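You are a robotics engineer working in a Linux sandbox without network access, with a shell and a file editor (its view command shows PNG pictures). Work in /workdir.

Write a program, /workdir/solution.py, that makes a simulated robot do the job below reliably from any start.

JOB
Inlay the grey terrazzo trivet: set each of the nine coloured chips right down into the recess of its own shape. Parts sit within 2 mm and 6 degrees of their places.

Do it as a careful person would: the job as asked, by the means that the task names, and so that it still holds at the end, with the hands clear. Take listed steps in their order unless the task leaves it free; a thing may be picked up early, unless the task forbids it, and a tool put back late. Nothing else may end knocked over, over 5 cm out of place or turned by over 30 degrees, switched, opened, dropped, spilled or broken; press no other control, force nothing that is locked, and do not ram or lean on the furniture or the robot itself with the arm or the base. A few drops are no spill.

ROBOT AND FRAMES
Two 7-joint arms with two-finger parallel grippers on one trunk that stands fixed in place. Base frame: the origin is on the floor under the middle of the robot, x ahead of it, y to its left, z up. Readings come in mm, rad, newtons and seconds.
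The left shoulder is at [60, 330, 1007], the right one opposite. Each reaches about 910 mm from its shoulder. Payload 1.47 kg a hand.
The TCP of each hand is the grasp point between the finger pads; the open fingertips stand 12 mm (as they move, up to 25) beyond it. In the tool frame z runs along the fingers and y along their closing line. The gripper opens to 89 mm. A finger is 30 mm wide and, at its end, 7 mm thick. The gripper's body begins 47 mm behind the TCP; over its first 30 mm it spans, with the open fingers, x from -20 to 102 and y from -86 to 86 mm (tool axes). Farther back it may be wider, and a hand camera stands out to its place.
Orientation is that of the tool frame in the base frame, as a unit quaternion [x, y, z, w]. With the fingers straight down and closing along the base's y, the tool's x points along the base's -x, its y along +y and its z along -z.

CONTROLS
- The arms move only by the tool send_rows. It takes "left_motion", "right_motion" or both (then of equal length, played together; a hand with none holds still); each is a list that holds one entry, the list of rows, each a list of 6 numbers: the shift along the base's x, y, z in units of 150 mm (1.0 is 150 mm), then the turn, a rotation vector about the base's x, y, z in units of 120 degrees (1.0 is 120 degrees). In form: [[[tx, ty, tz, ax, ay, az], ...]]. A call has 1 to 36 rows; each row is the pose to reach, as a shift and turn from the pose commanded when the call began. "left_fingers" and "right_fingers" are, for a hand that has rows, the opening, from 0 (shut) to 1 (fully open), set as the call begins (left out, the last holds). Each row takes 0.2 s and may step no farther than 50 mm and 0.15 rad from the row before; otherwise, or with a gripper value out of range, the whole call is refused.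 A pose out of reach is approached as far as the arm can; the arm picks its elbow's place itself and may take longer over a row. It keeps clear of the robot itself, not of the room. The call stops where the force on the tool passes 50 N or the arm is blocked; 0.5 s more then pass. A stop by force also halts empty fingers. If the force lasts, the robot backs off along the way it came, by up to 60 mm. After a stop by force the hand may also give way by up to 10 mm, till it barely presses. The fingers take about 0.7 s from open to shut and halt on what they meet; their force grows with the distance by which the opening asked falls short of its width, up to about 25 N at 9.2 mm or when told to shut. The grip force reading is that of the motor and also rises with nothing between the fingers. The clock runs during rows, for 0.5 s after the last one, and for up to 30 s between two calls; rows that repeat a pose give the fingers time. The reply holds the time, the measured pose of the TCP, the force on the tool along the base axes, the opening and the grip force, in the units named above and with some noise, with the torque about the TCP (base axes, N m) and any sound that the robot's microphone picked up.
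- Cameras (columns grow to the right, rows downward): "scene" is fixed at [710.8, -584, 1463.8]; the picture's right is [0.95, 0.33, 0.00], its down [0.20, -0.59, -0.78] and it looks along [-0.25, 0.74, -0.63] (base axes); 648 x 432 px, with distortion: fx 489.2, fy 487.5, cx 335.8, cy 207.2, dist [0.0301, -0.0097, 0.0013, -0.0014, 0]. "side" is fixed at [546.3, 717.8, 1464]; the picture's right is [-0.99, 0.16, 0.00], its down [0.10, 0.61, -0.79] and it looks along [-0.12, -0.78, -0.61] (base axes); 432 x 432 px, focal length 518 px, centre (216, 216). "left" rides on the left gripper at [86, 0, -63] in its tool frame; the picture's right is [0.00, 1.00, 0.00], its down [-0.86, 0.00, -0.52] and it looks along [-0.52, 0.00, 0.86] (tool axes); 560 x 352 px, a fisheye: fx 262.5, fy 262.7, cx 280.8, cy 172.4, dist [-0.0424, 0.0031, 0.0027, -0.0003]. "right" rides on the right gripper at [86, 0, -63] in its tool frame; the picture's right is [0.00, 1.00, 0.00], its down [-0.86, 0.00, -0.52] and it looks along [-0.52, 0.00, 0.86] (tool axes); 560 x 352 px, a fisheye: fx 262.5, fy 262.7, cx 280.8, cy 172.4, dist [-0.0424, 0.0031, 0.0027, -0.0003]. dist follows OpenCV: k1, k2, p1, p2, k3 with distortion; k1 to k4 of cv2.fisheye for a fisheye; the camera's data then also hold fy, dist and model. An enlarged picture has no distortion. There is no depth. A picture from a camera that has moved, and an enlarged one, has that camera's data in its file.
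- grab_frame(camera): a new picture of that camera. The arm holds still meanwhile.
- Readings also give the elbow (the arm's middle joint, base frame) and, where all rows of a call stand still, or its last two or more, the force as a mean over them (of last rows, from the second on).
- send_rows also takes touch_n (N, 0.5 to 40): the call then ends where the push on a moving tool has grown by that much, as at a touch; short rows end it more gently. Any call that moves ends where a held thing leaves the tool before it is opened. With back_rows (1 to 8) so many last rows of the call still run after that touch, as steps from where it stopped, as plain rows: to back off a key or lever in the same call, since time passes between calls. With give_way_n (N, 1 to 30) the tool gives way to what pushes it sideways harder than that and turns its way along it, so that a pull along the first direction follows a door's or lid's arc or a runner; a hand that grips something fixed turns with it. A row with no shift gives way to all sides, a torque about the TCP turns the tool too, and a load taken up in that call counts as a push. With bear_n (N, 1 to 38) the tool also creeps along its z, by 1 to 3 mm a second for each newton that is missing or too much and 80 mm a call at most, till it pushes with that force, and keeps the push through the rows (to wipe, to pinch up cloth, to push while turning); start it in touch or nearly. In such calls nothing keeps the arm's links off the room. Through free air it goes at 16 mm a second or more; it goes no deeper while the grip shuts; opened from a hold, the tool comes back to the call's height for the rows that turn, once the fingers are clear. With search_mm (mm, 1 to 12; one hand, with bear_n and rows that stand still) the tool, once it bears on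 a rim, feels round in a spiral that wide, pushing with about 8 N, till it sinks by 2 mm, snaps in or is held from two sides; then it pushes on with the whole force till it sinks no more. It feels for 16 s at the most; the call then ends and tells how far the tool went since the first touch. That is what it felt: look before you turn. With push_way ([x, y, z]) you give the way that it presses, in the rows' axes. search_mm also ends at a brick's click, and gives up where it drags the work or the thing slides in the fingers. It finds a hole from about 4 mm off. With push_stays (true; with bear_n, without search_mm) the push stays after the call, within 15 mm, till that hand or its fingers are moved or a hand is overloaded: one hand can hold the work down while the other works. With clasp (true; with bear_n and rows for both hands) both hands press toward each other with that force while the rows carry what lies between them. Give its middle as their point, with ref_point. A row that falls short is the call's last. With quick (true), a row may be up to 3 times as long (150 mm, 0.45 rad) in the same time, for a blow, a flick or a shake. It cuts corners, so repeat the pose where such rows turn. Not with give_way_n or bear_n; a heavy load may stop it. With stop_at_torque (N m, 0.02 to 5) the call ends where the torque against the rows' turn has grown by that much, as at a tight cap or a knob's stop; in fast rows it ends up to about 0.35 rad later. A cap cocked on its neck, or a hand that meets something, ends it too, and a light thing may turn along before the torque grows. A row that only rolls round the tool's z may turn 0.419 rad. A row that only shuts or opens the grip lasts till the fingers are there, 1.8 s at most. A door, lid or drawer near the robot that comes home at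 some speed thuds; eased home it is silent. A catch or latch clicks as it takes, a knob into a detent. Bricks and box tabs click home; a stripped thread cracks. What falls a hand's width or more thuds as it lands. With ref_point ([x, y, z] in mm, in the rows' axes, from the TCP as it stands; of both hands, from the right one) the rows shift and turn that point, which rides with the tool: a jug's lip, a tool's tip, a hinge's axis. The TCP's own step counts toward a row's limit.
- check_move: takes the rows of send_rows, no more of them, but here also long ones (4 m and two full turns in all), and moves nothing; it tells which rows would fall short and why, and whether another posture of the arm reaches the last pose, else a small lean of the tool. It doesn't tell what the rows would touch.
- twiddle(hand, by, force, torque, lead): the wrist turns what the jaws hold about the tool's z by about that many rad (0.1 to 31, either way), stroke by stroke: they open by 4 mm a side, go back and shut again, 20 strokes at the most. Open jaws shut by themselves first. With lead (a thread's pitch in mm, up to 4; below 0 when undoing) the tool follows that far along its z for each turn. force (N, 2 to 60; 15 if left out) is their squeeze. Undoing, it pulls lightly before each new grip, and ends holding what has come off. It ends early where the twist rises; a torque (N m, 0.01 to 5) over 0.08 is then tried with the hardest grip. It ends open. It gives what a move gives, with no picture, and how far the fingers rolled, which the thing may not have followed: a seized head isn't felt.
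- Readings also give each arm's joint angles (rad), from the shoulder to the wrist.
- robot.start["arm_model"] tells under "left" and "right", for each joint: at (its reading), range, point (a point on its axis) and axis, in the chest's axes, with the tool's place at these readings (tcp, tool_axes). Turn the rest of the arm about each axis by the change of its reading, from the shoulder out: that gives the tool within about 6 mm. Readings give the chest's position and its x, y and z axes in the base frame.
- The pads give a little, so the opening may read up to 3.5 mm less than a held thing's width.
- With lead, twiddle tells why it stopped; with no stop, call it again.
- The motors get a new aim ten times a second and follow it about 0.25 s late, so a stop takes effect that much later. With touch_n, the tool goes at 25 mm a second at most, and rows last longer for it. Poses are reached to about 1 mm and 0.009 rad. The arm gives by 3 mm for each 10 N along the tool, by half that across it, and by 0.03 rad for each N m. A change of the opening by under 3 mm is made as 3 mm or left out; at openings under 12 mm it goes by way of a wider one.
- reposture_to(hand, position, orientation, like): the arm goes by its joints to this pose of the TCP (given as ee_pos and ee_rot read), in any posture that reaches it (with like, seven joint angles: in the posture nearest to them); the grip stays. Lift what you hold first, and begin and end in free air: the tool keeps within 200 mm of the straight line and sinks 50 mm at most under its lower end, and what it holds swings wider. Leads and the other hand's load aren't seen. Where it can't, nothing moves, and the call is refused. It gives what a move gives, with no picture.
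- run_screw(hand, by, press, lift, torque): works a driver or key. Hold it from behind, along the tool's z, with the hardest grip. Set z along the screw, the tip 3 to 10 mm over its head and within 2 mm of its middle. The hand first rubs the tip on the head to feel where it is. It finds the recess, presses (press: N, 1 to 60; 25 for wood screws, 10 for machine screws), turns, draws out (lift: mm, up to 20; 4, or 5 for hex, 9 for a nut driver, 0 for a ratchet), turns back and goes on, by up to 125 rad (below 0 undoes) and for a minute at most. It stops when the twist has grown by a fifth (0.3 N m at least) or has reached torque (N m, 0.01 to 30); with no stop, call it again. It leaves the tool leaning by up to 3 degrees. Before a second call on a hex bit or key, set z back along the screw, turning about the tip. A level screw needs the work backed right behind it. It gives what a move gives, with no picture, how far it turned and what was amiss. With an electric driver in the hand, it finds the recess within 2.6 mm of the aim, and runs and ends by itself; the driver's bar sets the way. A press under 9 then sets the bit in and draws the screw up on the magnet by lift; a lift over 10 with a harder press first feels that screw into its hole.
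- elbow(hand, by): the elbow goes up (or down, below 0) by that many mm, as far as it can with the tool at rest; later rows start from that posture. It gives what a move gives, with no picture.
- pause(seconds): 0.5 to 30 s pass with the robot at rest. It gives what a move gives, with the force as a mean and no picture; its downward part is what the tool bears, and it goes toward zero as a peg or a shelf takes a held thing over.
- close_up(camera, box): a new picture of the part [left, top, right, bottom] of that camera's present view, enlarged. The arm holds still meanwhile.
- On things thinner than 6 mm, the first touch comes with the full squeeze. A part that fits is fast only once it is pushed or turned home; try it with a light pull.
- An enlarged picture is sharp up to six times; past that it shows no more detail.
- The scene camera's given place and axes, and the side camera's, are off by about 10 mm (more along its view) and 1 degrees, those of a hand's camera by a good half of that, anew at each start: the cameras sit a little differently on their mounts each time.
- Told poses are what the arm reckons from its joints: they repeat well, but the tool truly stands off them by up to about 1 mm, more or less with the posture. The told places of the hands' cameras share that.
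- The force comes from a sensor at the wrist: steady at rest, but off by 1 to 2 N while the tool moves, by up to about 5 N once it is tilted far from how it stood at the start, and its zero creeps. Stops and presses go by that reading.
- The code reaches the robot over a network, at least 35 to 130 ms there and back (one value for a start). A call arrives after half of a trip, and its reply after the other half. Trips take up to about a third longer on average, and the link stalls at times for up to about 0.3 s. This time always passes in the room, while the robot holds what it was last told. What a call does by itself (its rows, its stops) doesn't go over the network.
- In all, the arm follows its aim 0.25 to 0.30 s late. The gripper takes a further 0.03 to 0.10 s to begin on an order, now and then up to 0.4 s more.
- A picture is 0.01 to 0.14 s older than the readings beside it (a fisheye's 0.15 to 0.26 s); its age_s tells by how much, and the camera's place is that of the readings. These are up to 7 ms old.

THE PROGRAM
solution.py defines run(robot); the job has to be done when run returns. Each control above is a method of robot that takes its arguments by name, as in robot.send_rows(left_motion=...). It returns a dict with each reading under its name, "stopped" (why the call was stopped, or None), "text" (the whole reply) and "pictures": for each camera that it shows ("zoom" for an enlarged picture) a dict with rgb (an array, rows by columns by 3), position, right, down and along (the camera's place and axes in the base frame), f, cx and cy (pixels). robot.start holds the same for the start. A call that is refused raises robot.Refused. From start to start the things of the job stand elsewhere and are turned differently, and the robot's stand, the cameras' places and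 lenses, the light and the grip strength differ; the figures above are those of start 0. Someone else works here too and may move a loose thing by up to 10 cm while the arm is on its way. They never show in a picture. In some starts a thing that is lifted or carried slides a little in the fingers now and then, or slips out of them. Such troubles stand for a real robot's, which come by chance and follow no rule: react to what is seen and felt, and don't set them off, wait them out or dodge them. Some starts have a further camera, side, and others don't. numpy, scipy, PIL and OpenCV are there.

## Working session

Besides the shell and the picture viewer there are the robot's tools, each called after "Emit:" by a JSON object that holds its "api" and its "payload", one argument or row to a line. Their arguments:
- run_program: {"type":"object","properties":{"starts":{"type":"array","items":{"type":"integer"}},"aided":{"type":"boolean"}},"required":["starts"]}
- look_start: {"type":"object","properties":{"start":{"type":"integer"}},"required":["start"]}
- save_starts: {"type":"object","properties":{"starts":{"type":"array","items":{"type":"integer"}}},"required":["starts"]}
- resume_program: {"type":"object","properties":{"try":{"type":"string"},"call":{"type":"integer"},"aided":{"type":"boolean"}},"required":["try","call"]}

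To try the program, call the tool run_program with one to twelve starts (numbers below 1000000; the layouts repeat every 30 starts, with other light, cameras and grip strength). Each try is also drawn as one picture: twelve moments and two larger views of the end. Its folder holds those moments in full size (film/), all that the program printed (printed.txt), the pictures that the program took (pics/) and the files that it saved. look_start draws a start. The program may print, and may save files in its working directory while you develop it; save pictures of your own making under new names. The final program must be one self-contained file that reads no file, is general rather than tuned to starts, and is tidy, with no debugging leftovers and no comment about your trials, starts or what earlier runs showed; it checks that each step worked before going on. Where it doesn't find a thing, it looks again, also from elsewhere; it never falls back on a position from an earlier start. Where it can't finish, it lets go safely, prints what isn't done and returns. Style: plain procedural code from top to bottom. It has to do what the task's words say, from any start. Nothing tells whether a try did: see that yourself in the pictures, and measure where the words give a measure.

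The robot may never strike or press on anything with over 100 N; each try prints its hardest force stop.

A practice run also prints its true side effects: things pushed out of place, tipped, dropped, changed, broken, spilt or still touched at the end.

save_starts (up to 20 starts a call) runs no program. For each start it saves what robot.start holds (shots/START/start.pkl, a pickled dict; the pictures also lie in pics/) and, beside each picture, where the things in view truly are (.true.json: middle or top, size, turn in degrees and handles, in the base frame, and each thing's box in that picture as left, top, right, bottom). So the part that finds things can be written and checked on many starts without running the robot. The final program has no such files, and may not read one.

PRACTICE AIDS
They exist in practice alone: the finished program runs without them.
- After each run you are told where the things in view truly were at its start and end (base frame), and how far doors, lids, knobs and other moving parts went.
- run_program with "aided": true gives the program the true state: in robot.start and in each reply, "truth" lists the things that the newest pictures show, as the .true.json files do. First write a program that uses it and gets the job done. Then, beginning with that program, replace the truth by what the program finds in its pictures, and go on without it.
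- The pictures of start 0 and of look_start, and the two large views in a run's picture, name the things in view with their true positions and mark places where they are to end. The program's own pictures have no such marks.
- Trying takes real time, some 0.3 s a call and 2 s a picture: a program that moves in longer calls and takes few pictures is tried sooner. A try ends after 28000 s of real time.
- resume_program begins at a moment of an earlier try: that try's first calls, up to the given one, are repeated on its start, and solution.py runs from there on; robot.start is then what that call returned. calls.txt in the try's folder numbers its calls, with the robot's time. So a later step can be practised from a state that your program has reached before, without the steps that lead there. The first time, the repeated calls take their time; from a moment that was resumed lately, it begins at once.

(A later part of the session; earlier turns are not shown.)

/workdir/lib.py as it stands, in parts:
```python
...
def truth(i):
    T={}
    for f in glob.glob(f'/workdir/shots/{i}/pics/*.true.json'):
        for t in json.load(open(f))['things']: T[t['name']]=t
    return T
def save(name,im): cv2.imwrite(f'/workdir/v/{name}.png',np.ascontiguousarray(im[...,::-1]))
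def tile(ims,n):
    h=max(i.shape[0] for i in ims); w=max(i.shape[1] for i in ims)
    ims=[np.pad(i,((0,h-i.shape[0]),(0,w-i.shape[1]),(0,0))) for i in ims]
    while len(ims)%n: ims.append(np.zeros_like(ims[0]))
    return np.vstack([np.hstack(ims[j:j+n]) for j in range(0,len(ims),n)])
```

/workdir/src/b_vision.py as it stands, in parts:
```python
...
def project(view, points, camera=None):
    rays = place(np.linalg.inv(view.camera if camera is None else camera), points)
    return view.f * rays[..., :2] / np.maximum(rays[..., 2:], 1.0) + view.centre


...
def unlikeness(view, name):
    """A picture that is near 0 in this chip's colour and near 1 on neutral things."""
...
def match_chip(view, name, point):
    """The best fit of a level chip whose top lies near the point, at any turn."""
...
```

View /workdir/v/t.png

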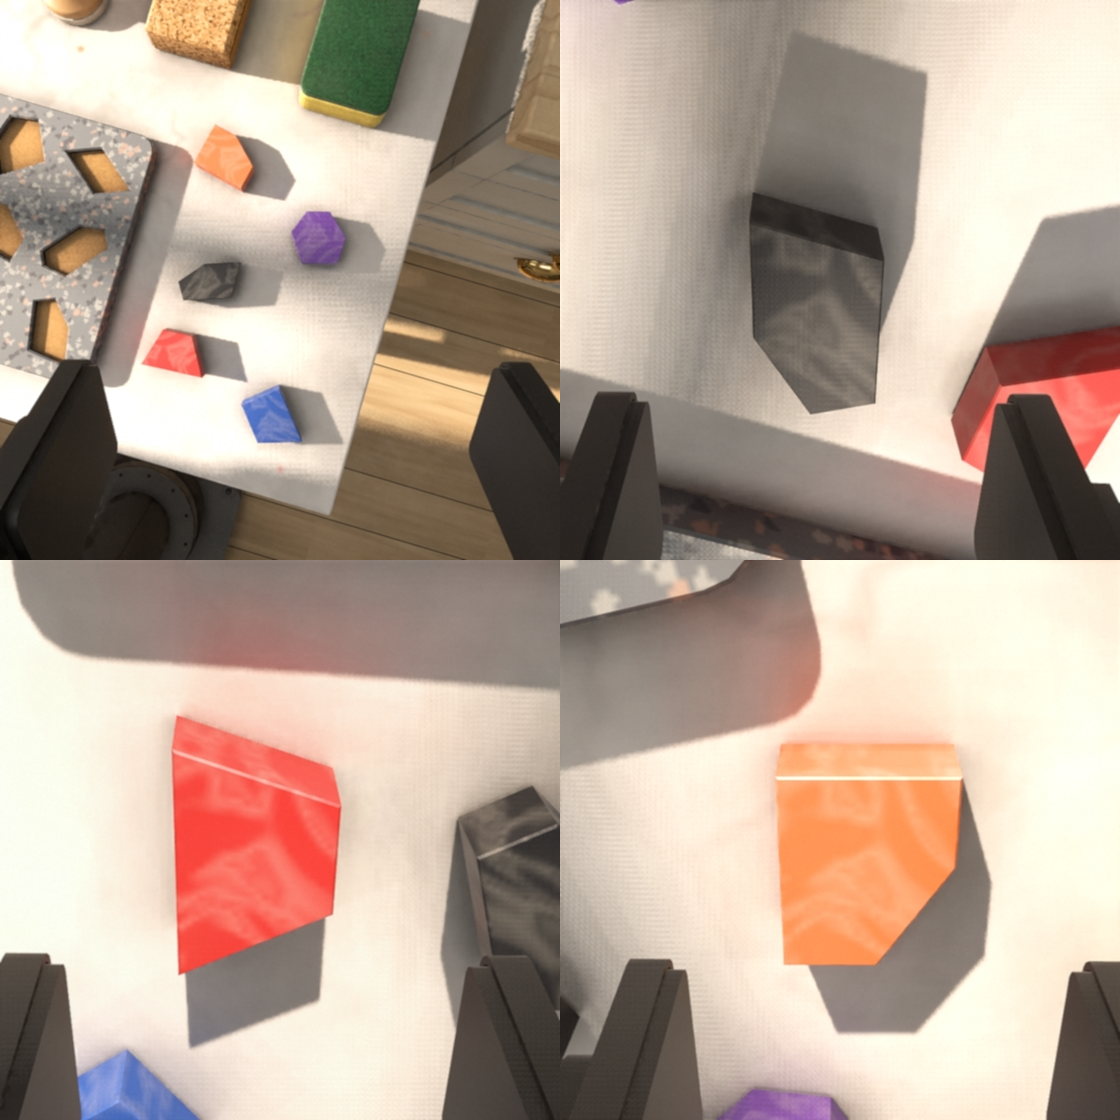

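```bash
cd /workdir; cat > src/dev.py <<'EOF'


import pickle as _pickle, time as _time, sys as _sys, copy as _copy
class _Rec:
    def __init__(s,robot): s._r=robot; s.start=robot.start; s.Refused=robot.Refused; s.log=[]
    def __getattr__(s,n):
        def f(**k):
            r=getattr(s._r,n)(**k); s.log.append((n,k,r)); return r
        return f
_looks=[]
_look=look
def look(job,arm,points):
    v=_look(job,arm,points)
    a={k:_copy.deepcopy(x) for k,x in vars(arm).items() if k!='lens'}
    _looks.append(dict(call=len(job.robot.log),arm=a,points=np.array(points),trivet=_copy.deepcopy(job.trivet),seated=set(job.seated),chips=_copy.deepcopy(job.chips),by=_sys._getframe(1).f_code.co_name,by2=_sys._getframe(2).f_code.co_name))
    return v
_job=None
def note(*a):
    print('#%d'%len(_rec.log),*[np.round(x,2).tolist() if isinstance(x,(np.ndarray,float,np.floating)) else x for x in a])
def show(p):
    return np.r_[p[:3,3],np.degrees(Rotation.from_matrix(p[:3,:3]).as_euler('ZYX'))]
_run=run
def run(robot):
    global _rec
    _rec=_Rec(robot)
    t=_time.time()
    try: _run(_rec)
    finally:
        print('calls',len(_rec.log),'cpu',round(_time.process_time()),'wall',round(_time.time()-t))
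        _pickle.dump((robot.start,_rec.log,_looks),open('log.pkl','wb'))
EOF
cat > off.py <<'EOF'
import pickle, glob, types, numpy as np, cv2
from types import SimpleNamespace as NS
from lib import save, tile, truth
def code(*names):
    m=types.ModuleType('s'); m.note=lambda *a:None; m.show=lambda p:0
    for n in names or sorted(glob.glob('/workdir/src/[a-e]_*.py')): exec(compile(open(n).read(),n,'exec'),m.__dict__)
    return m
S=code()
def show(p): return np.r_[p[:3,3],np.degrees(S.Rotation.from_matrix(p[:3,:3]).as_euler('ZYX'))].round(2).tolist()
class Run:
    def __init__(s,n):
        s.dir=glob.glob(f'/workdir/runs/{n:03d}_*')[0]; s.start,s.log,s.looks=pickle.load(open(s.dir+'/log.pkl','rb'))
        s.no=int(s.dir.split('start')[-1].split('_')[0])
    def view(s,L):
        if isinstance(L,int): L=[l for l in s.looks if l['call']==L][0]
        r=s.log[L['call']-1][2]
        arm=NS(**L['arm'],lens=s.start['pictures'][L['arm']['hand']])
        job=NS(robot=NS(close_up=lambda **k:r),trivet=L['trivet'],seated=L['seated'],chips=L['chips'])
        v=S.look(job,arm,L['points']); v.rgb=r['pictures']['zoom']['rgb']; v.job=job; v.arm=arm; v.L=L
        return v
def draw(v,edges,pose=None,im=None,scale=1):
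    im=(v.rgb if im is None else im)
    if im.ndim==2: im=np.dstack([np.uint8(np.clip((im-im.min())/(np.ptp(im)+1e-9)*255,0,255))]*3)
    im=cv2.resize(im,None,fx=scale,fy=scale).copy()
    for e in edges:
        ag=getattr(e,'agrees',e.seen)
        for p,a,sn in zip(e.pixels,ag,e.seen):
            if sn: cv2.circle(im,tuple(int(x) for x in np.round(((p+.5)*scale-.5)*8)),12,(0,255,0) if a else (255,0,255),-1,shift=3)
    return im
EOF
cat src/a_base.py src/b_vision.py src/t_survey.py src/dev.py > solution.py
```

```text
(no output)
```

Emit:
{"api": "run_program", "payload": {
  "starts": [0,7,3,12,35,46],
  "aided": true
}}

```text
start 0: the program ran to its end; ended at 117 s after 57 calls; force stops 0; side effects: none; picture: runs/007_start0/film.png
truly, at the start (base frame, mm): grey terrazzo trivet middle [610.0, 50.0, 857.0], turned -90.0 degrees; red chip middle [559.0, -105.0, 858.0], turned -86.0 degrees; yellow chip middle [595.0, 231.0, 858.0], turned 61.0 degrees; teal chip middle [619.0, 294.0, 858.0], turned -20.0 degrees; purple chip middle [669.0, -181.0, 858.0], turned 106.0 degrees; orange chip middle [708.0, -101.0, 858.0], turned -103.0 degrees; green chip middle [519.0, 277.0, 858.0], turned 171.0 degrees; blue chip middle [530.0, -186.0, 858.0], turned -140.0 degrees; pink chip middle [684.0, 237.0, 858.0], turned 102.0 degrees; black chip middle [616.0, -114.0, 858.0], turned 109.0 degrees
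truly, at the end (base frame, mm): grey terrazzo trivet middle [610.0, 50.0, 857.0], turned -90.0 degrees; red chip middle [559.0, -105.0, 858.0], turned -86.0 degrees; yellow chip middle [595.0, 231.0, 858.0], turned 61.0 degrees; teal chip middle [619.0, 294.0, 858.0], turned -20.0 degrees; purple chip middle [669.0, -181.0, 858.0], turned 106.0 degrees; orange chip middle [708.0, -101.0, 858.0], turned -103.0 degrees; green chip middle [519.0, 277.0, 858.0], turned 171.0 degrees; blue chip middle [530.0, -186.0, 858.0], turned -140.0 degrees; pink chip middle [684.0, 237.0, 858.0], turned 102.0 degrees; black chip middle [616.0, -114.0, 858.0], turned 109.0 degrees; orange coaster middle [780.0, 180.0, 855.0], turned -90.0 degrees; yellow coaster middle [790.0, 300.0, 855.0], turned -90.0 degrees; felt wax buffer middle [800.0, 50.0, 873.0], turned -90.0 degrees; purple coaster middle [900.0, 170.0, 855.0], turned -90.0 degrees; green coaster middle [920.0, 290.0, 855.0], turned -90.0 degrees; blue coaster mould middle [910.0, 430.0, 857.0], turned -90.0 degrees
truly, parts that move: spray bottle trigger turns from 0 (shut) to 20 (open) degrees: -0 at the start, -0 to -0 on the way, -0 at the end
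trivet [611.95540414  45.38125965 861.6824078 ] -0.2212368260608912
cal True [-5.1582e+00  6.5748e+00 -1.8916e+00  1.9600e-02  1.0000e-03 -1.0800e-02] [609.51  50.21 864.22] 0.45 [ 0.04729665 -0.04999733]
red [ 558.8 -105.3  865.6] -85.8 0.81 108.0
yellow [ 755.7 -163.9  866.2] -72.2 0.19 32.0
yellow [663.7  -5.  866.2] 132.9 0.32 54.0
yellow [549.  -15.1 866.3] 175.8 0.3 42.0
yellow [609.6  -6.  866.2] 173.2 0.39 66.0
purple [ 669.5 -181.3  865.6] 105.7 0.96 130.0
orange [ 707.2 -100.7  866.3] -101.7 0.88 140.0
orange [ 476.3 -148.2  866.2] -120.0 0.15 26.0
orange [ 450.9 -198.7  866.2] -179.5 0.49 84.0
orange [ 707.2 -100.7  866.3] -101.6 0.91 146.0
green [ 786.  -158.7  866.2] -89.4 0.4 66.0
green [ 786.1 -178.9  866.2] 90.2 0.33 54.0
blue [ 529.5 -186.9  865.5] -140.9 1.0 158.0
black [ 458.9 -133.1  866.2] 84.8 0.2 32.0
black [ 457.2 -108.   866.2] -89.5 0.31 38.0
black [ 612.2 -115.5  866.2] 97.0 0.39 52.0
black [ 457.5 -164.3  866.2] -89.8 0.4 66.0
close red [-0.4  0.2  7.9] 0.2 1.0 166.0
close purple [-0.3  1.1  7.1] -0.2 1.0 168.0
close orange [-0.5  0.5  8.1] 0.7 1.0 176.0
close blue [-1.3 -0.1  7.5] 0.3 0.94 164.0
close black [-0.3  0.5  8. ] 1.0 0.46 76.0
cal True [ 2.1089e+00  1.3977e+00  4.3398e+00  6.1000e-03  1.0000e-04 -1.3800e-02] [609.85  50.25 864.45] 0.45 [ 0.08154217 -0.06894252]
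red [680.  235.6 866.4] -78.6 0.66 88.0
yellow [594.6 230.2 866.2] 62.0 0.97 132.0
yellow [664.8 110.  866.4] -97.5 0.41 60.0
yellow [611.2 112.2 866.5] 85.6 0.43 52.0
yellow [566.7 118.6 866.5] 89.7 0.0 0.0
teal [618.4 293.8 865.9] 160.2 1.0 128.0
orange [794.1 310.4 866.4] -68.1 0.24 32.0
orange [474.  269.9 866.5] -91.5 0.2 26.0
orange [676.3 113.4 866.5] -69.3 0.39 62.0
green [518.3 275.5 866.2] 170.9 0.84 138.0
blue [768.6 411.8 866.5] 15.1 0.0 0.0
pink [683.9 236.9 866.5] 101.3 0.66 90.0
black [462.8 206.7 866.5] -111.8 0.03 4.0
black [457.  179.9 866.4] -89.7 0.48 40.0
black [464.6 233.5 866.5] -118.0 0.02 2.0
black [524.9 245.5 866.5] -38.7 0.34 56.0
close yellow [0.7 1.3 7.2] 1.1 1.0 168.0
close teal [-0.4  0.7  7.2] -179.8 1.0 160.0
close green [-0.2  0.5  7.9] 0.4 1.0 164.0
close pink [0.2 0.2 8.5] 0.4 0.96 162.0
calls 57 cpu 9 wall 163

start 7: the program ran to its end; ended at 116 s after 57 calls; force stops 0; side effects: none; picture: runs/007_start7/film.png
truly, at the start (base frame, mm): grey terrazzo trivet middle [615.0, 65.0, 857.0], turned -90.0 degrees; red chip middle [513.0, -104.0, 858.0], turned 101.0 degrees; yellow chip middle [644.0, 219.0, 858.0], turned -64.0 degrees; teal chip middle [504.0, 298.0, 858.0], turned -104.0 degrees; purple chip middle [591.0, -199.0, 858.0], turned 11.0 degrees; orange chip middle [698.0, -144.0, 858.0], turned -23.0 degrees; green chip middle [528.0, 212.0, 858.0], turned -146.0 degrees; blue chip middle [525.0, -186.0, 858.0], turned -49.0 degrees; pink chip middle [604.0, 288.0, 858.0], turned -66.0 degrees; black chip middle [582.0, -70.0, 858.0], turned 90.0 degrees
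truly, at the end (base frame, mm): grey terrazzo trivet middle [615.0, 65.0, 857.0], turned -90.0 degrees; red chip middle [513.0, -104.0, 858.0], turned 101.0 degrees; yellow chip middle [705.0, 264.0, 858.0], turned -72.0 degrees; teal chip middle [504.0, 298.0, 858.0], turned -104.0 degrees; purple chip middle [591.0, -199.0, 858.0], turned 11.0 degrees; orange chip middle [698.0, -144.0, 858.0], turned -23.0 degrees; green chip middle [528.0, 212.0, 858.0], turned -146.0 degrees; blue chip middle [525.0, -186.0, 858.0], turned -49.0 degrees; pink chip middle [604.0, 288.0, 858.0], turned -66.0 degrees; black chip middle [582.0, -70.0, 858.0], turned 90.0 degrees; yellow coaster middle [790.0, 300.0, 855.0], turned -90.0 degrees; orange coaster middle [780.0, 180.0, 855.0], turned -90.0 degrees; felt wax buffer middle [800.0, 50.0, 873.0], turned -90.0 degrees; green coaster middle [920.0, 290.0, 855.0], turned -90.0 degrees; purple coaster middle [900.0, 170.0, 855.0], turned -90.0 degrees; blue coaster mould middle [910.0, 430.0, 857.0], turned -90.0 degrees
trivet [615.98310337  67.08470752 864.38333569] 0.4162440460816047
cal True [ 1.4456e+00  5.2634e+00 -2.7530e-01  5.0000e-03 -5.4000e-03  3.4000e-03] [613.39  65.67 864.52] 0.2 [0.01152306 0.00193003]
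red [ 510.5 -102.1  865.8] 101.0 0.88 146.0
yellow [ 749.  -181.1  866.5] -90.2 0.19 32.0
yellow [670.   11.5 866.5] 132.6 0.31 52.0
yellow [617.1  13.9 866.5] -41.3 0.37 62.0
yellow [546.9  11.9 866.5] -133.3 0.41 58.0
purple [ 588.7 -198.4  866. ] 11.6 0.96 130.0
purple [ 588.7 -198.4  866. ] 11.6 0.96 130.0
orange [ 696.7 -143.3  866.8] -23.3 1.0 144.0
orange [ 448.5 -188.2  866.6] 179.6 0.58 86.0
orange [618.   11.5 866.4] -40.4 0.36 64.0
orange [ 456.1 -216.1  866.5] -57.8 0.22 30.0
green [ 794.4 -149.1  866.5] -179.7 0.38 62.0
green [ 783.4 -180.6  866.5] -90.3 0.3 50.0
blue [ 523.1 -184.5  865.9] -49.1 1.0 158.0
black [ 455.5 -151.3  866.5] -90.7 0.4 66.0
black [455.9 -84.6 866.5] -90.5 0.33 38.0
black [455.9 -84.4 866.5] -90.5 0.33 38.0
black [ 455.6 -152.9  866.5] 89.4 0.23 38.0
close red [-1.4  1.8  8.1] -0.0 1.0 166.0
close purple [-2.3  0.8  7.8] 0.2 1.0 168.0
close orange [-0.2  1.3  8.6] -0.2 1.0 176.0
close blue [0.1 0.6 8.1] 0.1 1.0 174.0
close black [-1.8  0.7  8.8] 0.1 0.62 102.0
cal True [ 1.1543e+00 -7.1072e+00 -3.8253e+00 -5.9000e-03 -6.2000e-03  2.6000e-03] [615.14  64.83 864.53] 0.16 [ 0.01248878 -0.00090683]
red [607.9 290.1 866.6] 113.2 0.6 80.0
yellow [643.4 219.2 866. ] -64.6 1.0 136.0
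yellow [672.2 127.3 866.5] -179.5 0.37 52.0
yellow [562.1 140.2 866.5] 81.6 0.11 16.0
yellow [613.4 123.1 866.5] 155.3 0.61 70.0
teal [502.9 298.3 865.8] 76.4 0.95 152.0
orange [484.9 283.1 866.5] -91.8 0.08 12.0
orange [795.  309.2 866.5] -70.9 0.25 34.0
orange [679.4 130.1 866.5] -69.5 0.34 52.0
orange [567.  135.7 866.5] -16.7 0.11 16.0
green [527.6 212.2 866.3] -146.0 1.0 164.0
blue [771.6 422.8 866.5] -10.8 0.02 2.0
pink [604.1 288.8 867.3] -66.2 0.79 108.0
black [452.6 237.9 866.6] -162.9 0.44 28.0
black [457.6 186.1 866.5] 59.1 0.5 28.0
black [457.6 258.2 866.5] 89.9 0.43 30.0
black [529.  287.9 866.5] -26.3 0.01 2.0
close yellow [-12.7 -15.3   8. ] -172.5 0.0 0.0
close teal [-0.5 -0.8  7.8] -179.9 1.0 160.0
close green [ 0.2 -0.7  8.3] -0.1 1.0 164.0
close pink [0.5 0.5 8.6] -0.4 1.0 168.0
calls 57 cpu 10 wall 163

start 3: the program ran to its end; ended at 108 s after 54 calls; force stops 0; side effects: none; picture: runs/007_start3/film.png
truly, at the start (base frame, mm): grey terrazzo trivet middle [613.0, 16.0, 857.0], turned -93.0 degrees; red chip middle [528.0, -129.0, 858.0], turned -118.0 degrees; yellow chip middle [620.0, 169.0, 858.0], turned 138.0 degrees; teal chip middle [517.0, 262.0, 858.0], turned 95.0 degrees; purple chip middle [600.0, -269.0, 858.0], turned -72.0 degrees; orange chip middle [704.0, -161.0, 858.0], turned -93.0 degrees; green chip middle [545.0, 165.0, 858.0], turned -150.0 degrees; blue chip middle [515.0, -215.0, 858.0], turned 134.0 degrees; pink chip middle [577.0, 259.0, 858.0], turned 129.0 degrees; black chip middle [633.0, -168.0, 858.0], turned 91.0 degrees
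truly, at the end (base frame, mm): grey terrazzo trivet middle [613.0, 16.0, 857.0], turned -93.0 degrees; red chip middle [528.0, -129.0, 858.0], turned -118.0 degrees; yellow chip middle [620.0, 169.0, 858.0], turned 138.0 degrees; teal chip middle [517.0, 262.0, 858.0], turned 95.0 degrees; purple chip middle [600.0, -269.0, 858.0], turned -72.0 degrees; orange chip middle [704.0, -161.0, 858.0], turned -93.0 degrees; green chip middle [545.0, 165.0, 858.0], turned -150.0 degrees; blue chip middle [515.0, -215.0, 858.0], turned 134.0 degrees; pink chip middle [577.0, 259.0, 858.0], turned 129.0 degrees; black chip middle [633.0, -168.0, 858.0], turned 91.0 degrees; yellow coaster middle [790.0, 250.0, 855.0], turned -90.0 degrees; orange coaster middle [780.0, 130.0, 855.0], turned -90.0 degrees; felt wax buffer middle [800.0, 0.0, 873.0], turned -90.0 degrees; green coaster middle [920.0, 240.0, 855.0], turned -90.0 degrees; purple coaster middle [900.0, 120.0, 855.0], turned -90.0 degrees; blue coaster mould middle [910.0, 380.0, 857.0], turned -90.0 degrees
trivet [616.64263089  19.94486776 864.83710736] -2.5349100255895682
cal True [-5.1721e+00  2.7817e+00 -4.9510e-01 -3.9000e-03  1.9000e-02 -4.4000e-03] [613.47  16.25 863.73] -2.44 [0.00134245 0.02523746]
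red [ 528.4 -129.6  865.1] -117.1 0.98 162.0
yellow [ 752.6 -228.7  865.7] -87.8 0.17 28.0
yellow [665.  -42.3 865.7] 129.5 0.31 52.0
yellow [610.6 -40.5 865.7] 172.2 0.37 62.0
yellow [548.8 -32.2 865.7] -97.2 0.28 36.0
purple [ 601.5 -269.5  865.2] -71.7 1.0 136.0
orange [ 704.  -161.8  866.3] -92.0 1.0 144.0
orange [612.9 -40.1 865.7] -43.0 0.4 70.0
green [ 799.1 -198.3  865.7] -179.5 0.43 70.0
green [ 787.2 -231.6  865.7] -89.5 0.29 48.0
blue [ 515.5 -216.6  865.2] 133.9 1.0 174.0
blue [ 515.5 -216.6  865.2] 133.9 1.0 174.0
black [ 458.7 -185.1  865.7] -89.7 0.39 64.0
black [ 633.2 -168.7  866. ] 91.7 0.8 106.0
black [ 458.5 -137.3  865.7] -89.7 0.3 38.0
black [533.4 -32.8 865.7] 14.1 0.31 28.0
close red [-0.2  0.6  7.7] 0.9 1.0 166.0
close purple [0.4 0.5 7.5] 0.6 1.0 168.0
close orange [-1.   1.   7.8] 0.9 1.0 176.0
close blue [-0.2  0.5  7.3] 0.4 1.0 174.0
close black [-0.2 -0.3  8. ] 0.5 0.83 136.0
cal True [ 2.78400e-01 -3.43260e+00  1.86538e+01  6.30000e-03  4.90000e-03
  4.30000e-03] [613.69  16.16 864.84] -3.13 [ 0.0559428  -0.01687668]
red [573.7 256.7 866.8] -53.2 0.57 86.0
yellow [620.5 169.1 866.4] 137.4 1.0 136.0
yellow [615.9  73.5 866.8] 152.2 0.43 72.0
yellow [673.8  79.6 866.8] 43.3 0.37 62.0
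yellow [554.1  76.9 866.9] 67.0 0.33 34.0
teal [517.  262.4 866.7] 94.8 0.7 112.0
orange [800.2 255.3 866.8] 40.6 0.22 38.0
orange [682.3  77.  866.8] -72.6 0.39 68.0
green [545.  165.5 866.8] -150.7 0.79 130.0
blue [771.3 376.4 866.8] -109.8 0.04 6.0
pink [577.5 259.5 867.2] 128.8 0.75 102.0
black [468.9 144.6 866.8] 16.7 0.02 4.0
black [458.5 184.1 866.8] 88.1 0.46 52.0
black [472.2 140.2 866.8] 26.2 0.07 10.0
black [466.2 213.5 866.8] -116.1 0.05 6.0
close yellow [-0.4  0.8  7.9] -0.8 1.0 168.0
close teal [0.6 0.8 8.2] -0.1 1.0 160.0
close green [-0.4 -0.2  8.6] -0.8 1.0 164.0
close pink [-0.  -0.1  8.8] -0.6 1.0 168.0
calls 54 cpu 9 wall 160

start 12: the program ran to its end; ended at 114 s after 54 calls; force stops 0; side effects: none; picture: runs/007_start12/film.png
truly, at the start (base frame, mm): grey terrazzo trivet middle [654.0, -5.0, 857.0], turned -91.0 degrees; red chip middle [611.0, -139.0, 858.0], turned 11.0 degrees; yellow chip middle [726.0, 157.0, 858.0], turned -60.0 degrees; teal chip middle [672.0, 282.0, 858.0], turned 84.0 degrees; purple chip middle [712.0, -272.0, 858.0], turned -24.0 degrees; orange chip middle [751.0, -152.0, 858.0], turned 19.0 degrees; green chip middle [573.0, 187.0, 858.0], turned -77.0 degrees; blue chip middle [618.0, -220.0, 858.0], turned 174.0 degrees; pink chip middle [659.0, 179.0, 858.0], turned -19.0 degrees; black chip middle [678.0, -142.0, 858.0], turned -145.0 degrees
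truly, at the end (base frame, mm): grey terrazzo trivet middle [654.0, -5.0, 857.0], turned -91.0 degrees; red chip middle [611.0, -139.0, 858.0], turned 11.0 degrees; yellow chip middle [726.0, 157.0, 858.0], turned -60.0 degrees; teal chip middle [672.0, 282.0, 858.0], turned 84.0 degrees; purple chip middle [712.0, -272.0, 858.0], turned -24.0 degrees; orange chip middle [751.0, -152.0, 858.0], turned 19.0 degrees; green chip middle [573.0, 187.0, 858.0], turned -77.0 degrees; blue chip middle [618.0, -220.0, 858.0], turned 174.0 degrees; pink chip middle [659.0, 179.0, 858.0], turned -19.0 degrees; black chip middle [678.0, -142.0, 858.0], turned -145.0 degrees; orange coaster middle [830.0, 130.0, 855.0], turned -90.0 degrees; yellow coaster middle [840.0, 250.0, 855.0], turned -90.0 degrees; felt wax buffer middle [850.0, 0.0, 873.0], turned -90.0 degrees; purple coaster middle [950.0, 120.0, 855.0], turned -90.0 degrees; green coaster middle [970.0, 240.0, 855.0], turned -90.0 degrees; sanding block middle [880.0, -100.0, 865.0], turned 0.0 degrees
trivet [651.8780018   -3.65412345 851.73854064] -1.1833982395999005
cal True [ 3.2390e-01 -2.3297e+00 -1.3420e+01  6.0000e-04  4.8000e-03 -1.9000e-03] [654.48  -4.74 864.49] -1.06 [-0.08906536  0.04045259]
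red [ 611.  -139.   866.2] 11.0 1.0 150.0
yellow [ 801.1 -228.8  866.5] -88.2 0.18 30.0
yellow [707.3 -61.  866.5] 130.8 0.29 48.0
yellow [654.4 -57.7 866.4] -41.9 0.38 58.0
yellow [592.6 -62.6 866.5] -175.5 0.18 22.0
purple [ 711.7 -271.6  865.6] -23.9 1.0 136.0
orange [ 750.6 -151.1  867.1] 19.8 0.99 174.0
orange [655.1 -60.  866.4] -41.7 0.41 70.0
orange [714.8 -65.2 866.5] -76.0 0.17 30.0
orange [587.  -54.9 866.4] 33.0 0.35 34.0
green [ 835.1 -205.1  866.5] -122.1 0.22 32.0
green [ 843.6 -240.8  866.5] 0.4 0.47 64.0
blue [ 617.3 -220.1  866.2] 174.8 0.97 138.0
black [ 501.5 -186.6  866.5] -170.1 0.17 26.0
black [ 507.3 -149.7  866.5] -89.7 0.27 38.0
black [ 677.9 -141.4  866.6] -144.7 0.62 82.0
black [ 502.6 -208.6  866.5] 15.5 0.15 22.0
close red [-0.5 -0.2  8. ] 0.1 1.0 166.0
close purple [-1.5  1.   7.6] 0.1 1.0 168.0
close blue [-1.2  0.5  7.6] 0.7 1.0 174.0
close black [0.1 0.3 8.8] 0.5 0.83 136.0
cal True [-7.4123e+00  3.1670e+00  1.5182e+00  7.0000e-04 -3.1000e-03  9.7000e-03] [655.26  -3.96 864.68] -1.47 [-0.06556645 -0.01975377]
red [660.7 183.8 866.7] 160.0 0.61 82.0
yellow [726.  157.8 866.4] -60.8 1.0 136.0
yellow [713.3  61.7 866.6] 44.9 0.38 64.0
yellow [656.1  54.1 866.6] 153.7 0.39 66.0
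yellow [611.5  47.3 866.7] 173.8 0.05 6.0
teal [672.9 283.6 866.4] 84.7 1.0 128.0
orange [850.4 256.6 866.7] 41.5 0.25 44.0
orange [721.9  59.3 866.6] -70.8 0.39 68.0
orange [505.7 240.2 866.7] 89.6 0.57 76.0
orange [593.1  59.5 866.7] -22.0 0.53 64.0
green [572.8 188.9 866.2] -78.3 0.96 158.0
blue [818.9 365.2 866.7] -6.8 0.0 0.0
pink [659.2 180.1 867.3] -19.5 1.0 136.0
black [498.9 170.6 866.7] -11.6 0.18 24.0
black [508.3 122.1 866.7] -90.2 0.28 38.0
black [507.  208.6 866.7] -0.7 0.18 26.0
black [519.6 342.1 866.7] -121.0 0.06 6.0
close yellow [0.5 0.3 8.2] -0.8 1.0 168.0
close teal [0.6 1.9 7.7] 0.5 1.0 160.0
close green [0.4 0.9 8.2] -0.8 1.0 164.0
close pink [0.1 0.9 8.8] -0.4 1.0 168.0
calls 54 cpu 9 wall 168

start 35: the program ran to its end; ended at 109 s after 54 calls; force stops 0; side effects: none; picture: runs/007_start35/film.png
truly, at the start (base frame, mm): grey terrazzo trivet middle [640.0, 35.0, 857.0], turned -88.0 degrees; red chip middle [594.0, -116.0, 858.0], turned -7.0 degrees; yellow chip middle [683.0, 200.0, 858.0], turned -176.0 degrees; teal chip middle [621.0, 302.0, 858.0], turned -69.0 degrees; purple chip middle [688.0, -199.0, 858.0], turned 89.0 degrees; orange chip middle [774.0, -148.0, 858.0], turned -78.0 degrees; green chip middle [624.0, 187.0, 858.0], turned -90.0 degrees; blue chip middle [631.0, -203.0, 858.0], turned -98.0 degrees; pink chip middle [733.0, 284.0, 858.0], turned -131.0 degrees; black chip middle [687.0, -107.0, 858.0], turned 89.0 degrees
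truly, at the end (base frame, mm): grey terrazzo trivet middle [640.0, 35.0, 857.0], turned -88.0 degrees; red chip middle [594.0, -116.0, 858.0], turned -7.0 degrees; yellow chip middle [683.0, 200.0, 858.0], turned -176.0 degrees; teal chip middle [621.0, 302.0, 858.0], turned -69.0 degrees; purple chip middle [688.0, -199.0, 858.0], turned 89.0 degrees; orange chip middle [774.0, -148.0, 858.0], turned -78.0 degrees; green chip middle [624.0, 187.0, 858.0], turned -90.0 degrees; blue chip middle [631.0, -203.0, 858.0], turned -98.0 degrees; pink chip middle [733.0, 284.0, 858.0], turned -131.0 degrees; black chip middle [687.0, -107.0, 858.0], turned 89.0 degrees; yellow coaster middle [840.0, 300.0, 855.0], turned -90.0 degrees; orange coaster middle [830.0, 180.0, 855.0], turned -90.0 degrees; green coaster middle [970.0, 290.0, 855.0], turned -90.0 degrees; purple coaster middle [950.0, 170.0, 855.0], turned -90.0 degrees; felt wax buffer middle [850.0, 50.0, 873.0], turned -90.0 degrees; blue coaster mould middle [960.0, 430.0, 857.0], turned -90.0 degrees
trivet [646.7708685   41.19385304 868.61865673] 1.1862814834221678
cal True [ 9.2590e-01  7.1555e+00  3.2104e+00 -4.5000e-03  5.5000e-03 -1.5600e-02] [639.94  34.56 864.29] 2.11 [-0.01953426 -0.01320576]
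red [ 592.4 -116.2  865.7] -7.3 0.81 134.0
yellow [ 804.9 -163.2  866.3] -74.4 0.19 32.0
yellow [695.8 -19.1 866.3] 134.1 0.3 50.0
yellow [642.6 -18.5 866.2] -39.0 0.37 62.0
yellow [592.7  -8.2 866.3] -51.0 0.03 4.0
purple [ 687.5 -199.7  865.9] 89.5 1.0 136.0
purple [ 687.5 -199.7  865.9] 89.5 1.0 136.0
orange [ 773.1 -148.6  866.9] -78.3 0.9 158.0
green [ 847.2 -147.9  866.3] -179.6 0.46 62.0
green [ 846.4 -191.1  866.3] 0.7 0.35 58.0
blue [ 630.7 -204.3  865.8] -98.4 1.0 142.0
black [ 510.5 -141.3  866.3] 77.4 0.15 24.0
black [ 506.9 -106.6  866.3] -89.9 0.29 38.0
black [ 686.  -107.3  866.6] 89.7 0.81 120.0
black [ 807.6 -262.5  866.3] 147.1 0.48 78.0
close red [-1.1  0.3  7.8] 0.4 1.0 166.0
close purple [-0.2  0.7  7.5] 0.2 1.0 168.0
close blue [-0.2 -1.   7.6] -0.2 1.0 174.0
close black [-0.2  0.2  8.3] 0.1 0.91 150.0
cal True [ 3.3554e+00  6.3868e+00  3.8061e+00  5.4000e-03  4.7000e-03 -2.8000e-03] [639.97  35.2  863.27] 1.36 [-0.00908837  0.02044519]
red [736.3 281.4 865.3] 47.9 0.55 82.0
yellow [682.8 200.4 864.6] -176.3 0.97 132.0
yellow [695.4 106.4 865.3] 129.5 0.29 48.0
yellow [637.1  93.3 865.2] 156.6 0.46 64.0
yellow [827.  331.3 865.2] 71.5 0.31 44.0
teal [621.  303.5 865. ] 111.2 0.86 110.0
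orange [702.3 101.6 865.2] -68.2 0.39 68.0
orange [639.5  97.6 865.3] 8.8 0.34 60.0
green [623.5 187.5 864.7] -90.3 1.0 132.0
pink [733.2 284.6 865.8] -131.9 0.92 154.0
black [486.2 210.5 865.3] 91.4 0.05 6.0
black [485.1 160.6 865.3] -178.5 0.0 0.0
black [499.3 224.7 865.3] -42.7 0.07 10.0
black [508.8 394.  865.3] -90.1 0.39 38.0
close yellow [-0.5  0.4  7.1] -0.4 1.0 168.0
close teal [0.2 0.4 7.1] 179.8 1.0 160.0
close green [0.2 0.3 7.3] -0.3 1.0 164.0
close pink [0.2 0.6 7.8] -0.8 1.0 168.0
calls 54 cpu 9 wall 152

start 46: the program ran to its end; ended at 109 s after 53 calls; force stops 0; side effects: none; picture: runs/007_start46/film.png
truly, at the start (base frame, mm): grey terrazzo trivet middle [645.0, 1.0, 857.0], turned -94.0 degrees; red chip middle [566.0, -145.0, 858.0], turned -127.0 degrees; yellow chip middle [731.0, 152.0, 858.0], turned -114.0 degrees; teal chip middle [653.0, 235.0, 858.0], turned 0.0 degrees; purple chip middle [731.0, -247.0, 858.0], turned -27.0 degrees; orange chip middle [763.0, -149.0, 858.0], turned 119.0 degrees; green chip middle [649.0, 187.0, 858.0], turned 159.0 degrees; blue chip middle [612.0, -224.0, 858.0], turned -42.0 degrees; pink chip middle [723.0, 234.0, 858.0], turned -10.0 degrees; black chip middle [667.0, -141.0, 858.0], turned 93.0 degrees
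truly, at the end (base frame, mm): grey terrazzo trivet middle [645.0, 1.0, 857.0], turned -94.0 degrees; red chip middle [566.0, -145.0, 858.0], turned -127.0 degrees; yellow chip middle [731.0, 152.0, 858.0], turned -114.0 degrees; teal chip middle [653.0, 235.0, 858.0], turned 0.0 degrees; purple chip middle [731.0, -247.0, 858.0], turned -27.0 degrees; orange chip middle [763.0, -149.0, 858.0], turned 119.0 degrees; green chip middle [649.0, 187.0, 858.0], turned 159.0 degrees; blue chip middle [612.0, -224.0, 858.0], turned -42.0 degrees; pink chip middle [723.0, 234.0, 858.0], turned -10.0 degrees; black chip middle [667.0, -141.0, 858.0], turned 93.0 degrees; yellow coaster middle [840.0, 250.0, 855.0], turned -90.0 degrees; orange coaster middle [830.0, 130.0, 855.0], turned -90.0 degrees; green coaster middle [970.0, 240.0, 855.0], turned -90.0 degrees; purple coaster middle [950.0, 120.0, 855.0], turned -90.0 degrees; felt wax buffer middle [850.0, 0.0, 873.0], turned -90.0 degrees; blue coaster mould middle [960.0, 380.0, 857.0], turned -90.0 degrees
truly, parts that move: spray bottle trigger turns from 0 (shut) to 20 (open) degrees: -0 at the start, -0 to -0 on the way, -0 at the end
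trivet [636.18302259  -4.45504273 859.78867988] -3.663320293388155
cal True [-6.3200e-02 -6.9121e+00 -4.0802e+00  8.6000e-03  4.0000e-03 -6.1000e-03] [ 6.4517e+02 -1.4000e-01  8.6453e+02] -3.25 [0.00413065 0.03755794]
red [ 565.7 -145.8  865.9] -126.3 0.96 160.0
yellow [694.7 -60.9 866.5] 45.8 0.37 62.0
yellow [639.2 -64.9 866.6] -20.0 0.29 48.0
yellow [572.9 -51.3 866.5] -138.3 0.41 52.0
yellow [ 801.4 -232.2  866.5] -89.2 0.19 32.0
purple [ 730.5 -248.1  866. ] -27.5 0.75 102.0
orange [ 762.2 -149.8  867. ] 120.2 0.82 144.0
orange [574.8 -50.4 866.5] 37.8 0.36 50.0
orange [643.5 -55.8 866.5] -44.3 0.4 70.0
orange [702.1 -61.9 866.5] -72.2 0.19 34.0
blue [ 612.1 -225.7  865.9] -41.7 0.94 134.0
black [ 507.1 -130.1  866.5] 59.1 0.28 32.0
black [ 666.7 -142.1  866.6] 93.8 0.55 72.0
black [ 507.2 -157.4  866.5] 88.1 0.22 36.0
black [ 819.2 -317.5  866.6] -68.9 0.41 68.0
close red [-0.4 -1.   7.7] 0.7 1.0 166.0
close purple [ 0.5 -1.6  7.4] -0.2 1.0 168.0
close blue [ 0.8 -1.3  7.5] 0.7 1.0 174.0
close black [ 0.4 -1.3  9. ] 0.8 0.7 114.0
cal True [ 1.8625e+00  6.8443e+00  3.6863e+00  1.5000e-03 -3.1000e-03  8.9000e-03] [6.4545e+02 2.9000e-01 8.6428e+02] -3.95 [-0.00776215  0.03717058]
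red [725.2 238.1 866.3] 169.0 0.61 82.0
yellow [731.1 151.3 865.9] -114.6 1.0 152.0
yellow [648.2  58.9 866.3] 151.3 0.37 62.0
yellow [716.4  60.1 866.3] 8.0 0.38 64.0
yellow [859.  225.8 866.2] 80.3 0.31 42.0
teal [653.1 235.8 865.6] 0.2 1.0 128.0
orange [713.9  61.1 866.3] -73.4 0.4 70.0
orange [505.7 237.9 866.3] 89.5 0.53 72.0
orange [650.9  63.1 866.3] 3.5 0.34 60.0
green [648.8 187.5 866. ] 158.3 1.0 132.0
green [648.8 187.5 866. ] 158.3 1.0 132.0
pink [723.9 234.1 866.7] -10.3 1.0 136.0
black [499.  180.7 866.3] -12.9 0.13 16.0
black [502.9 126.  866.3] -163.3 0.28 30.0
black [501.3 205.9 866.3] -3.4 0.33 40.0
black [520.9 314.3 866.3] 77.9 0.03 4.0
close yellow [ 0.2 -0.8  8. ] -0.8 1.0 168.0
close teal [-0.5 -0.2  7.7] 0.0 1.0 160.0
close green [-0.1 -0.4  8.2] -0.7 1.0 164.0
close pink [ 0.1 -0.5  8.5] -0.1 1.0 168.0
calls 53 cpu 9 wall 158
```

```bash
cd /workdir; python3 - <<'EOF'
import re
s=open('off.py').read()
s=s.replace("""    def __init__(s,n):
        s.dir=glob.glob(f'/workdir/runs/{n:03d}_*')[0];""","""    def __init__(s,n,st='*'):
        s.dir=n if isinstance(n,str) else glob.glob(f'/workdir/runs/{n:03d}_start{st}')[0];""")
open('off.py','w').write(s)
EOF
cat > t1.py <<'EOF'
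from off import *
ims=[]
for st in (0,7,3,12,35,46):
    R=Run(7,st); T=truth(st%30); p=np.array(T['black chip']['centre'])+[0,0,8]
    for L in R.looks:
        if L['by']=='run' and np.linalg.norm(L['points'].mean(0)-p)<2:
            v=R.view(L); f=S.match_chip(v,'black',p); print(st,show(f.pose),f.agreement, np.sort(f.edges[0].rise).round(2)[::8])
            ims.append(draw(v,f.edges)[100:500,80:480])
save('t',tile(ims,3))
EOF
python3 t1.py
```

```text
0 [615.72, -113.5, 866.05, 110.04, 0.0, 0.0] 0.4634146341463415 [0.   0.   0.   0.02 0.03 0.08 0.25 0.31 0.39 0.41 0.48]
7 [580.22, -69.32, 866.82, 90.07, 0.0, 0.02] 0.6219512195121951 [-0.    0.02  0.03  0.06  0.14  0.15  0.23  0.27  0.32  0.37  0.38]
3 [632.79, -168.31, 865.99, 91.51, 0.0, -0.01] 0.8292682926829268 [0.02 0.03 0.1  0.23 0.34 0.39 0.41 0.46 0.51 0.52 0.58]
12 [678.15, -141.71, 866.83, -144.45, 0.0, -0.01] 0.8292682926829268 [0.   0.02 0.12 0.17 0.33 0.37 0.39 0.45 0.49 0.55 0.57]
35 [686.8, -106.83, 866.34, 89.1, 0.01, -0.01] 0.9146341463414634 [0.07 0.08 0.15 0.2  0.28 0.3  0.31 0.38 0.39 0.4  0.42]
46 [667.35, -142.31, 866.96, 93.78, -0.01, 0.0] 0.6951219512195121 [0.02 0.06 0.07 0.08 0.11 0.15 0.16 0.26 0.33 0.38 0.41]
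```

View /workdir/v/t.png

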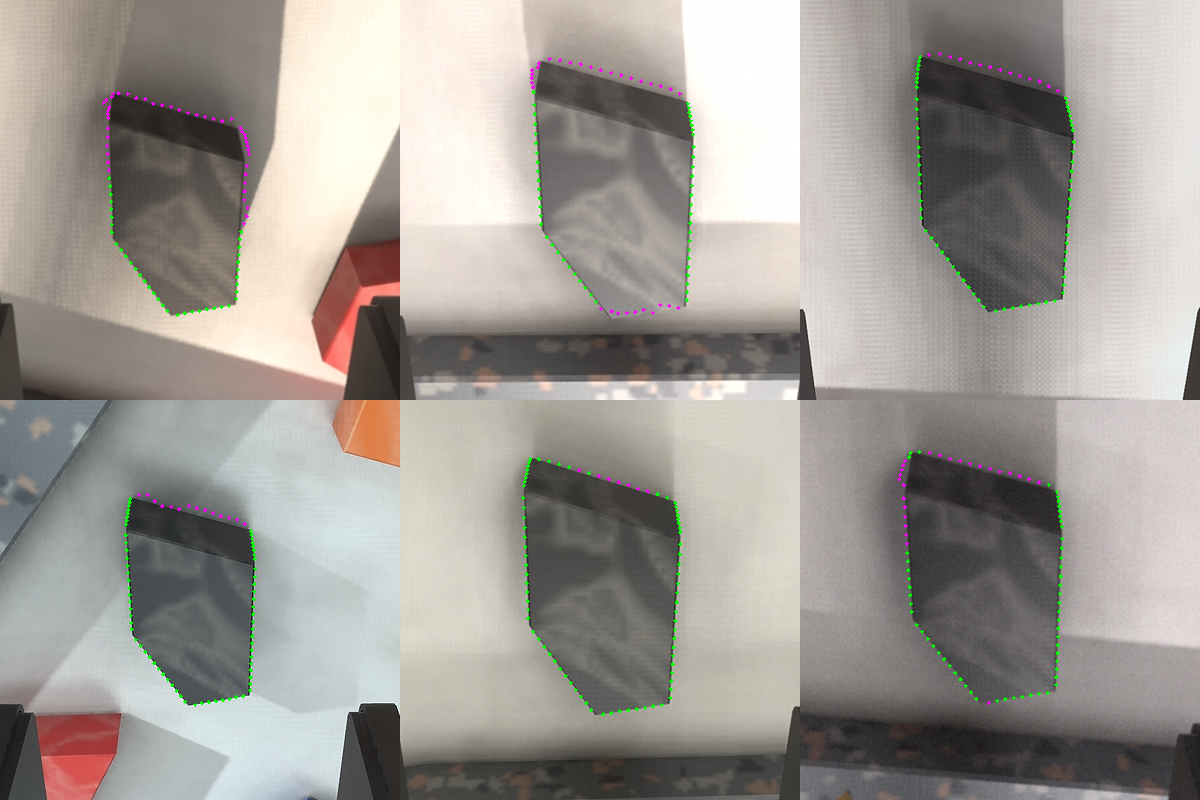

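```bash
cd /workdir; cat > t1.py <<'EOF'
from off import *
S.chip_image=lambda v,n,p:S.unlikeness(v,n)
ims=[];ims2=[]
for st in (0,7,3,12,35,46):
    R=Run(7,st); T=truth(st%30); p=np.array(T['black chip']['centre'])+[0,0,8]
    for L in R.looks:
        if L['by']=='run' and np.linalg.norm(L['points'].mean(0)-p)<2:
            v=R.view(L); f=S.match_chip(v,'black',p); print(st,show(f.pose),f.agreement, np.sort(f.edges[0].rise).round(2)[::8])
            ims.append(draw(v,f.edges)[100:500,80:480])
    L=[L for L in R.looks if L['by']=='look_down'][1]
    v=R.view(L); f=S.match_chip(v,'black',p+[3,3,0]); print('   ',show(f.pose),T['black chip']['yaw'],f.agreement, np.sort(f.edges[0].rise).round(2)[::8])
    c=(S.project(v,p)*4).astype(int)
    ims2.append(draw(v,f.edges,scale=4)[c[1]-200:c[1]+200,c[0]-200:c[0]+200])
save('t',tile(ims+ims2,4))
EOF
python3 t1.py
```

```text
0 [615.32, -112.8, 865.28, 109.96, 0.04, -0.02] 1.0 [0.19 0.26 0.3  0.34 0.37 0.39 0.41 0.43 0.45 0.48 0.52]
    [615.34, -114.26, 866.06, 109.85, 0.02, 0.0] 109.0 0.7121212121212122 [0.08 0.11 0.12 0.22 0.33 0.37 0.4  0.47 0.53]
7 [580.21, -68.91, 866.34, 90.01, -0.01, 0.01] 0.8902439024390244 [-0.01  0.06  0.24  0.28  0.32  0.35  0.38  0.47  0.52  0.56  0.63]
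    [580.31, -69.07, 866.23, 90.07, 0.02, 0.01] 90.0 0.9545454545454546 [0.11 0.13 0.2  0.22 0.24 0.29 0.31 0.38 0.53]
3 [632.67, -167.55, 865.25, 91.59, 0.04, -0.02] 1.0 [0.28 0.34 0.4  0.44 0.48 0.52 0.56 0.6  0.64 0.73 0.75]
    [633.05, -168.89, 865.9, 91.26, -0.01, -0.01] 91.0 0.9393939393939394 [0.06 0.12 0.38 0.42 0.47 0.49 0.53 0.57 0.63]
12 [677.53, -142.18, 866.01, -144.39, 0.04, -0.02] 1.0 [0.31 0.37 0.49 0.57 0.61 0.65 0.67 0.69 0.7  0.71 0.77]
    [677.86, -141.56, 865.95, -144.47, 0.02, 0.0] -145.0 1.0 [0.13 0.18 0.21 0.26 0.31 0.41 0.46 0.51 0.64]
35 [686.78, -106.18, 865.62, 89.16, 0.03, -0.02] 1.0 [0.24 0.32 0.34 0.37 0.41 0.45 0.5  0.57 0.63 0.66 0.7 ]
    [685.96, -107.52, 865.93, 88.98, 0.01, -0.05] 89.0 1.0 [0.17 0.23 0.33 0.35 0.38 0.41 0.44 0.45 0.46 0.5 ]
46 [667.21, -141.3, 866.05, 93.93, 0.02, -0.01] 1.0 [0.08 0.15 0.22 0.26 0.29 0.33 0.36 0.37 0.41 0.47 0.62]
    [666.73, -142.44, 865.85, 93.55, 0.0, 0.0] 93.0 1.0 [0.12 0.15 0.2  0.25 0.28 0.29 0.31 0.33 0.43]
```

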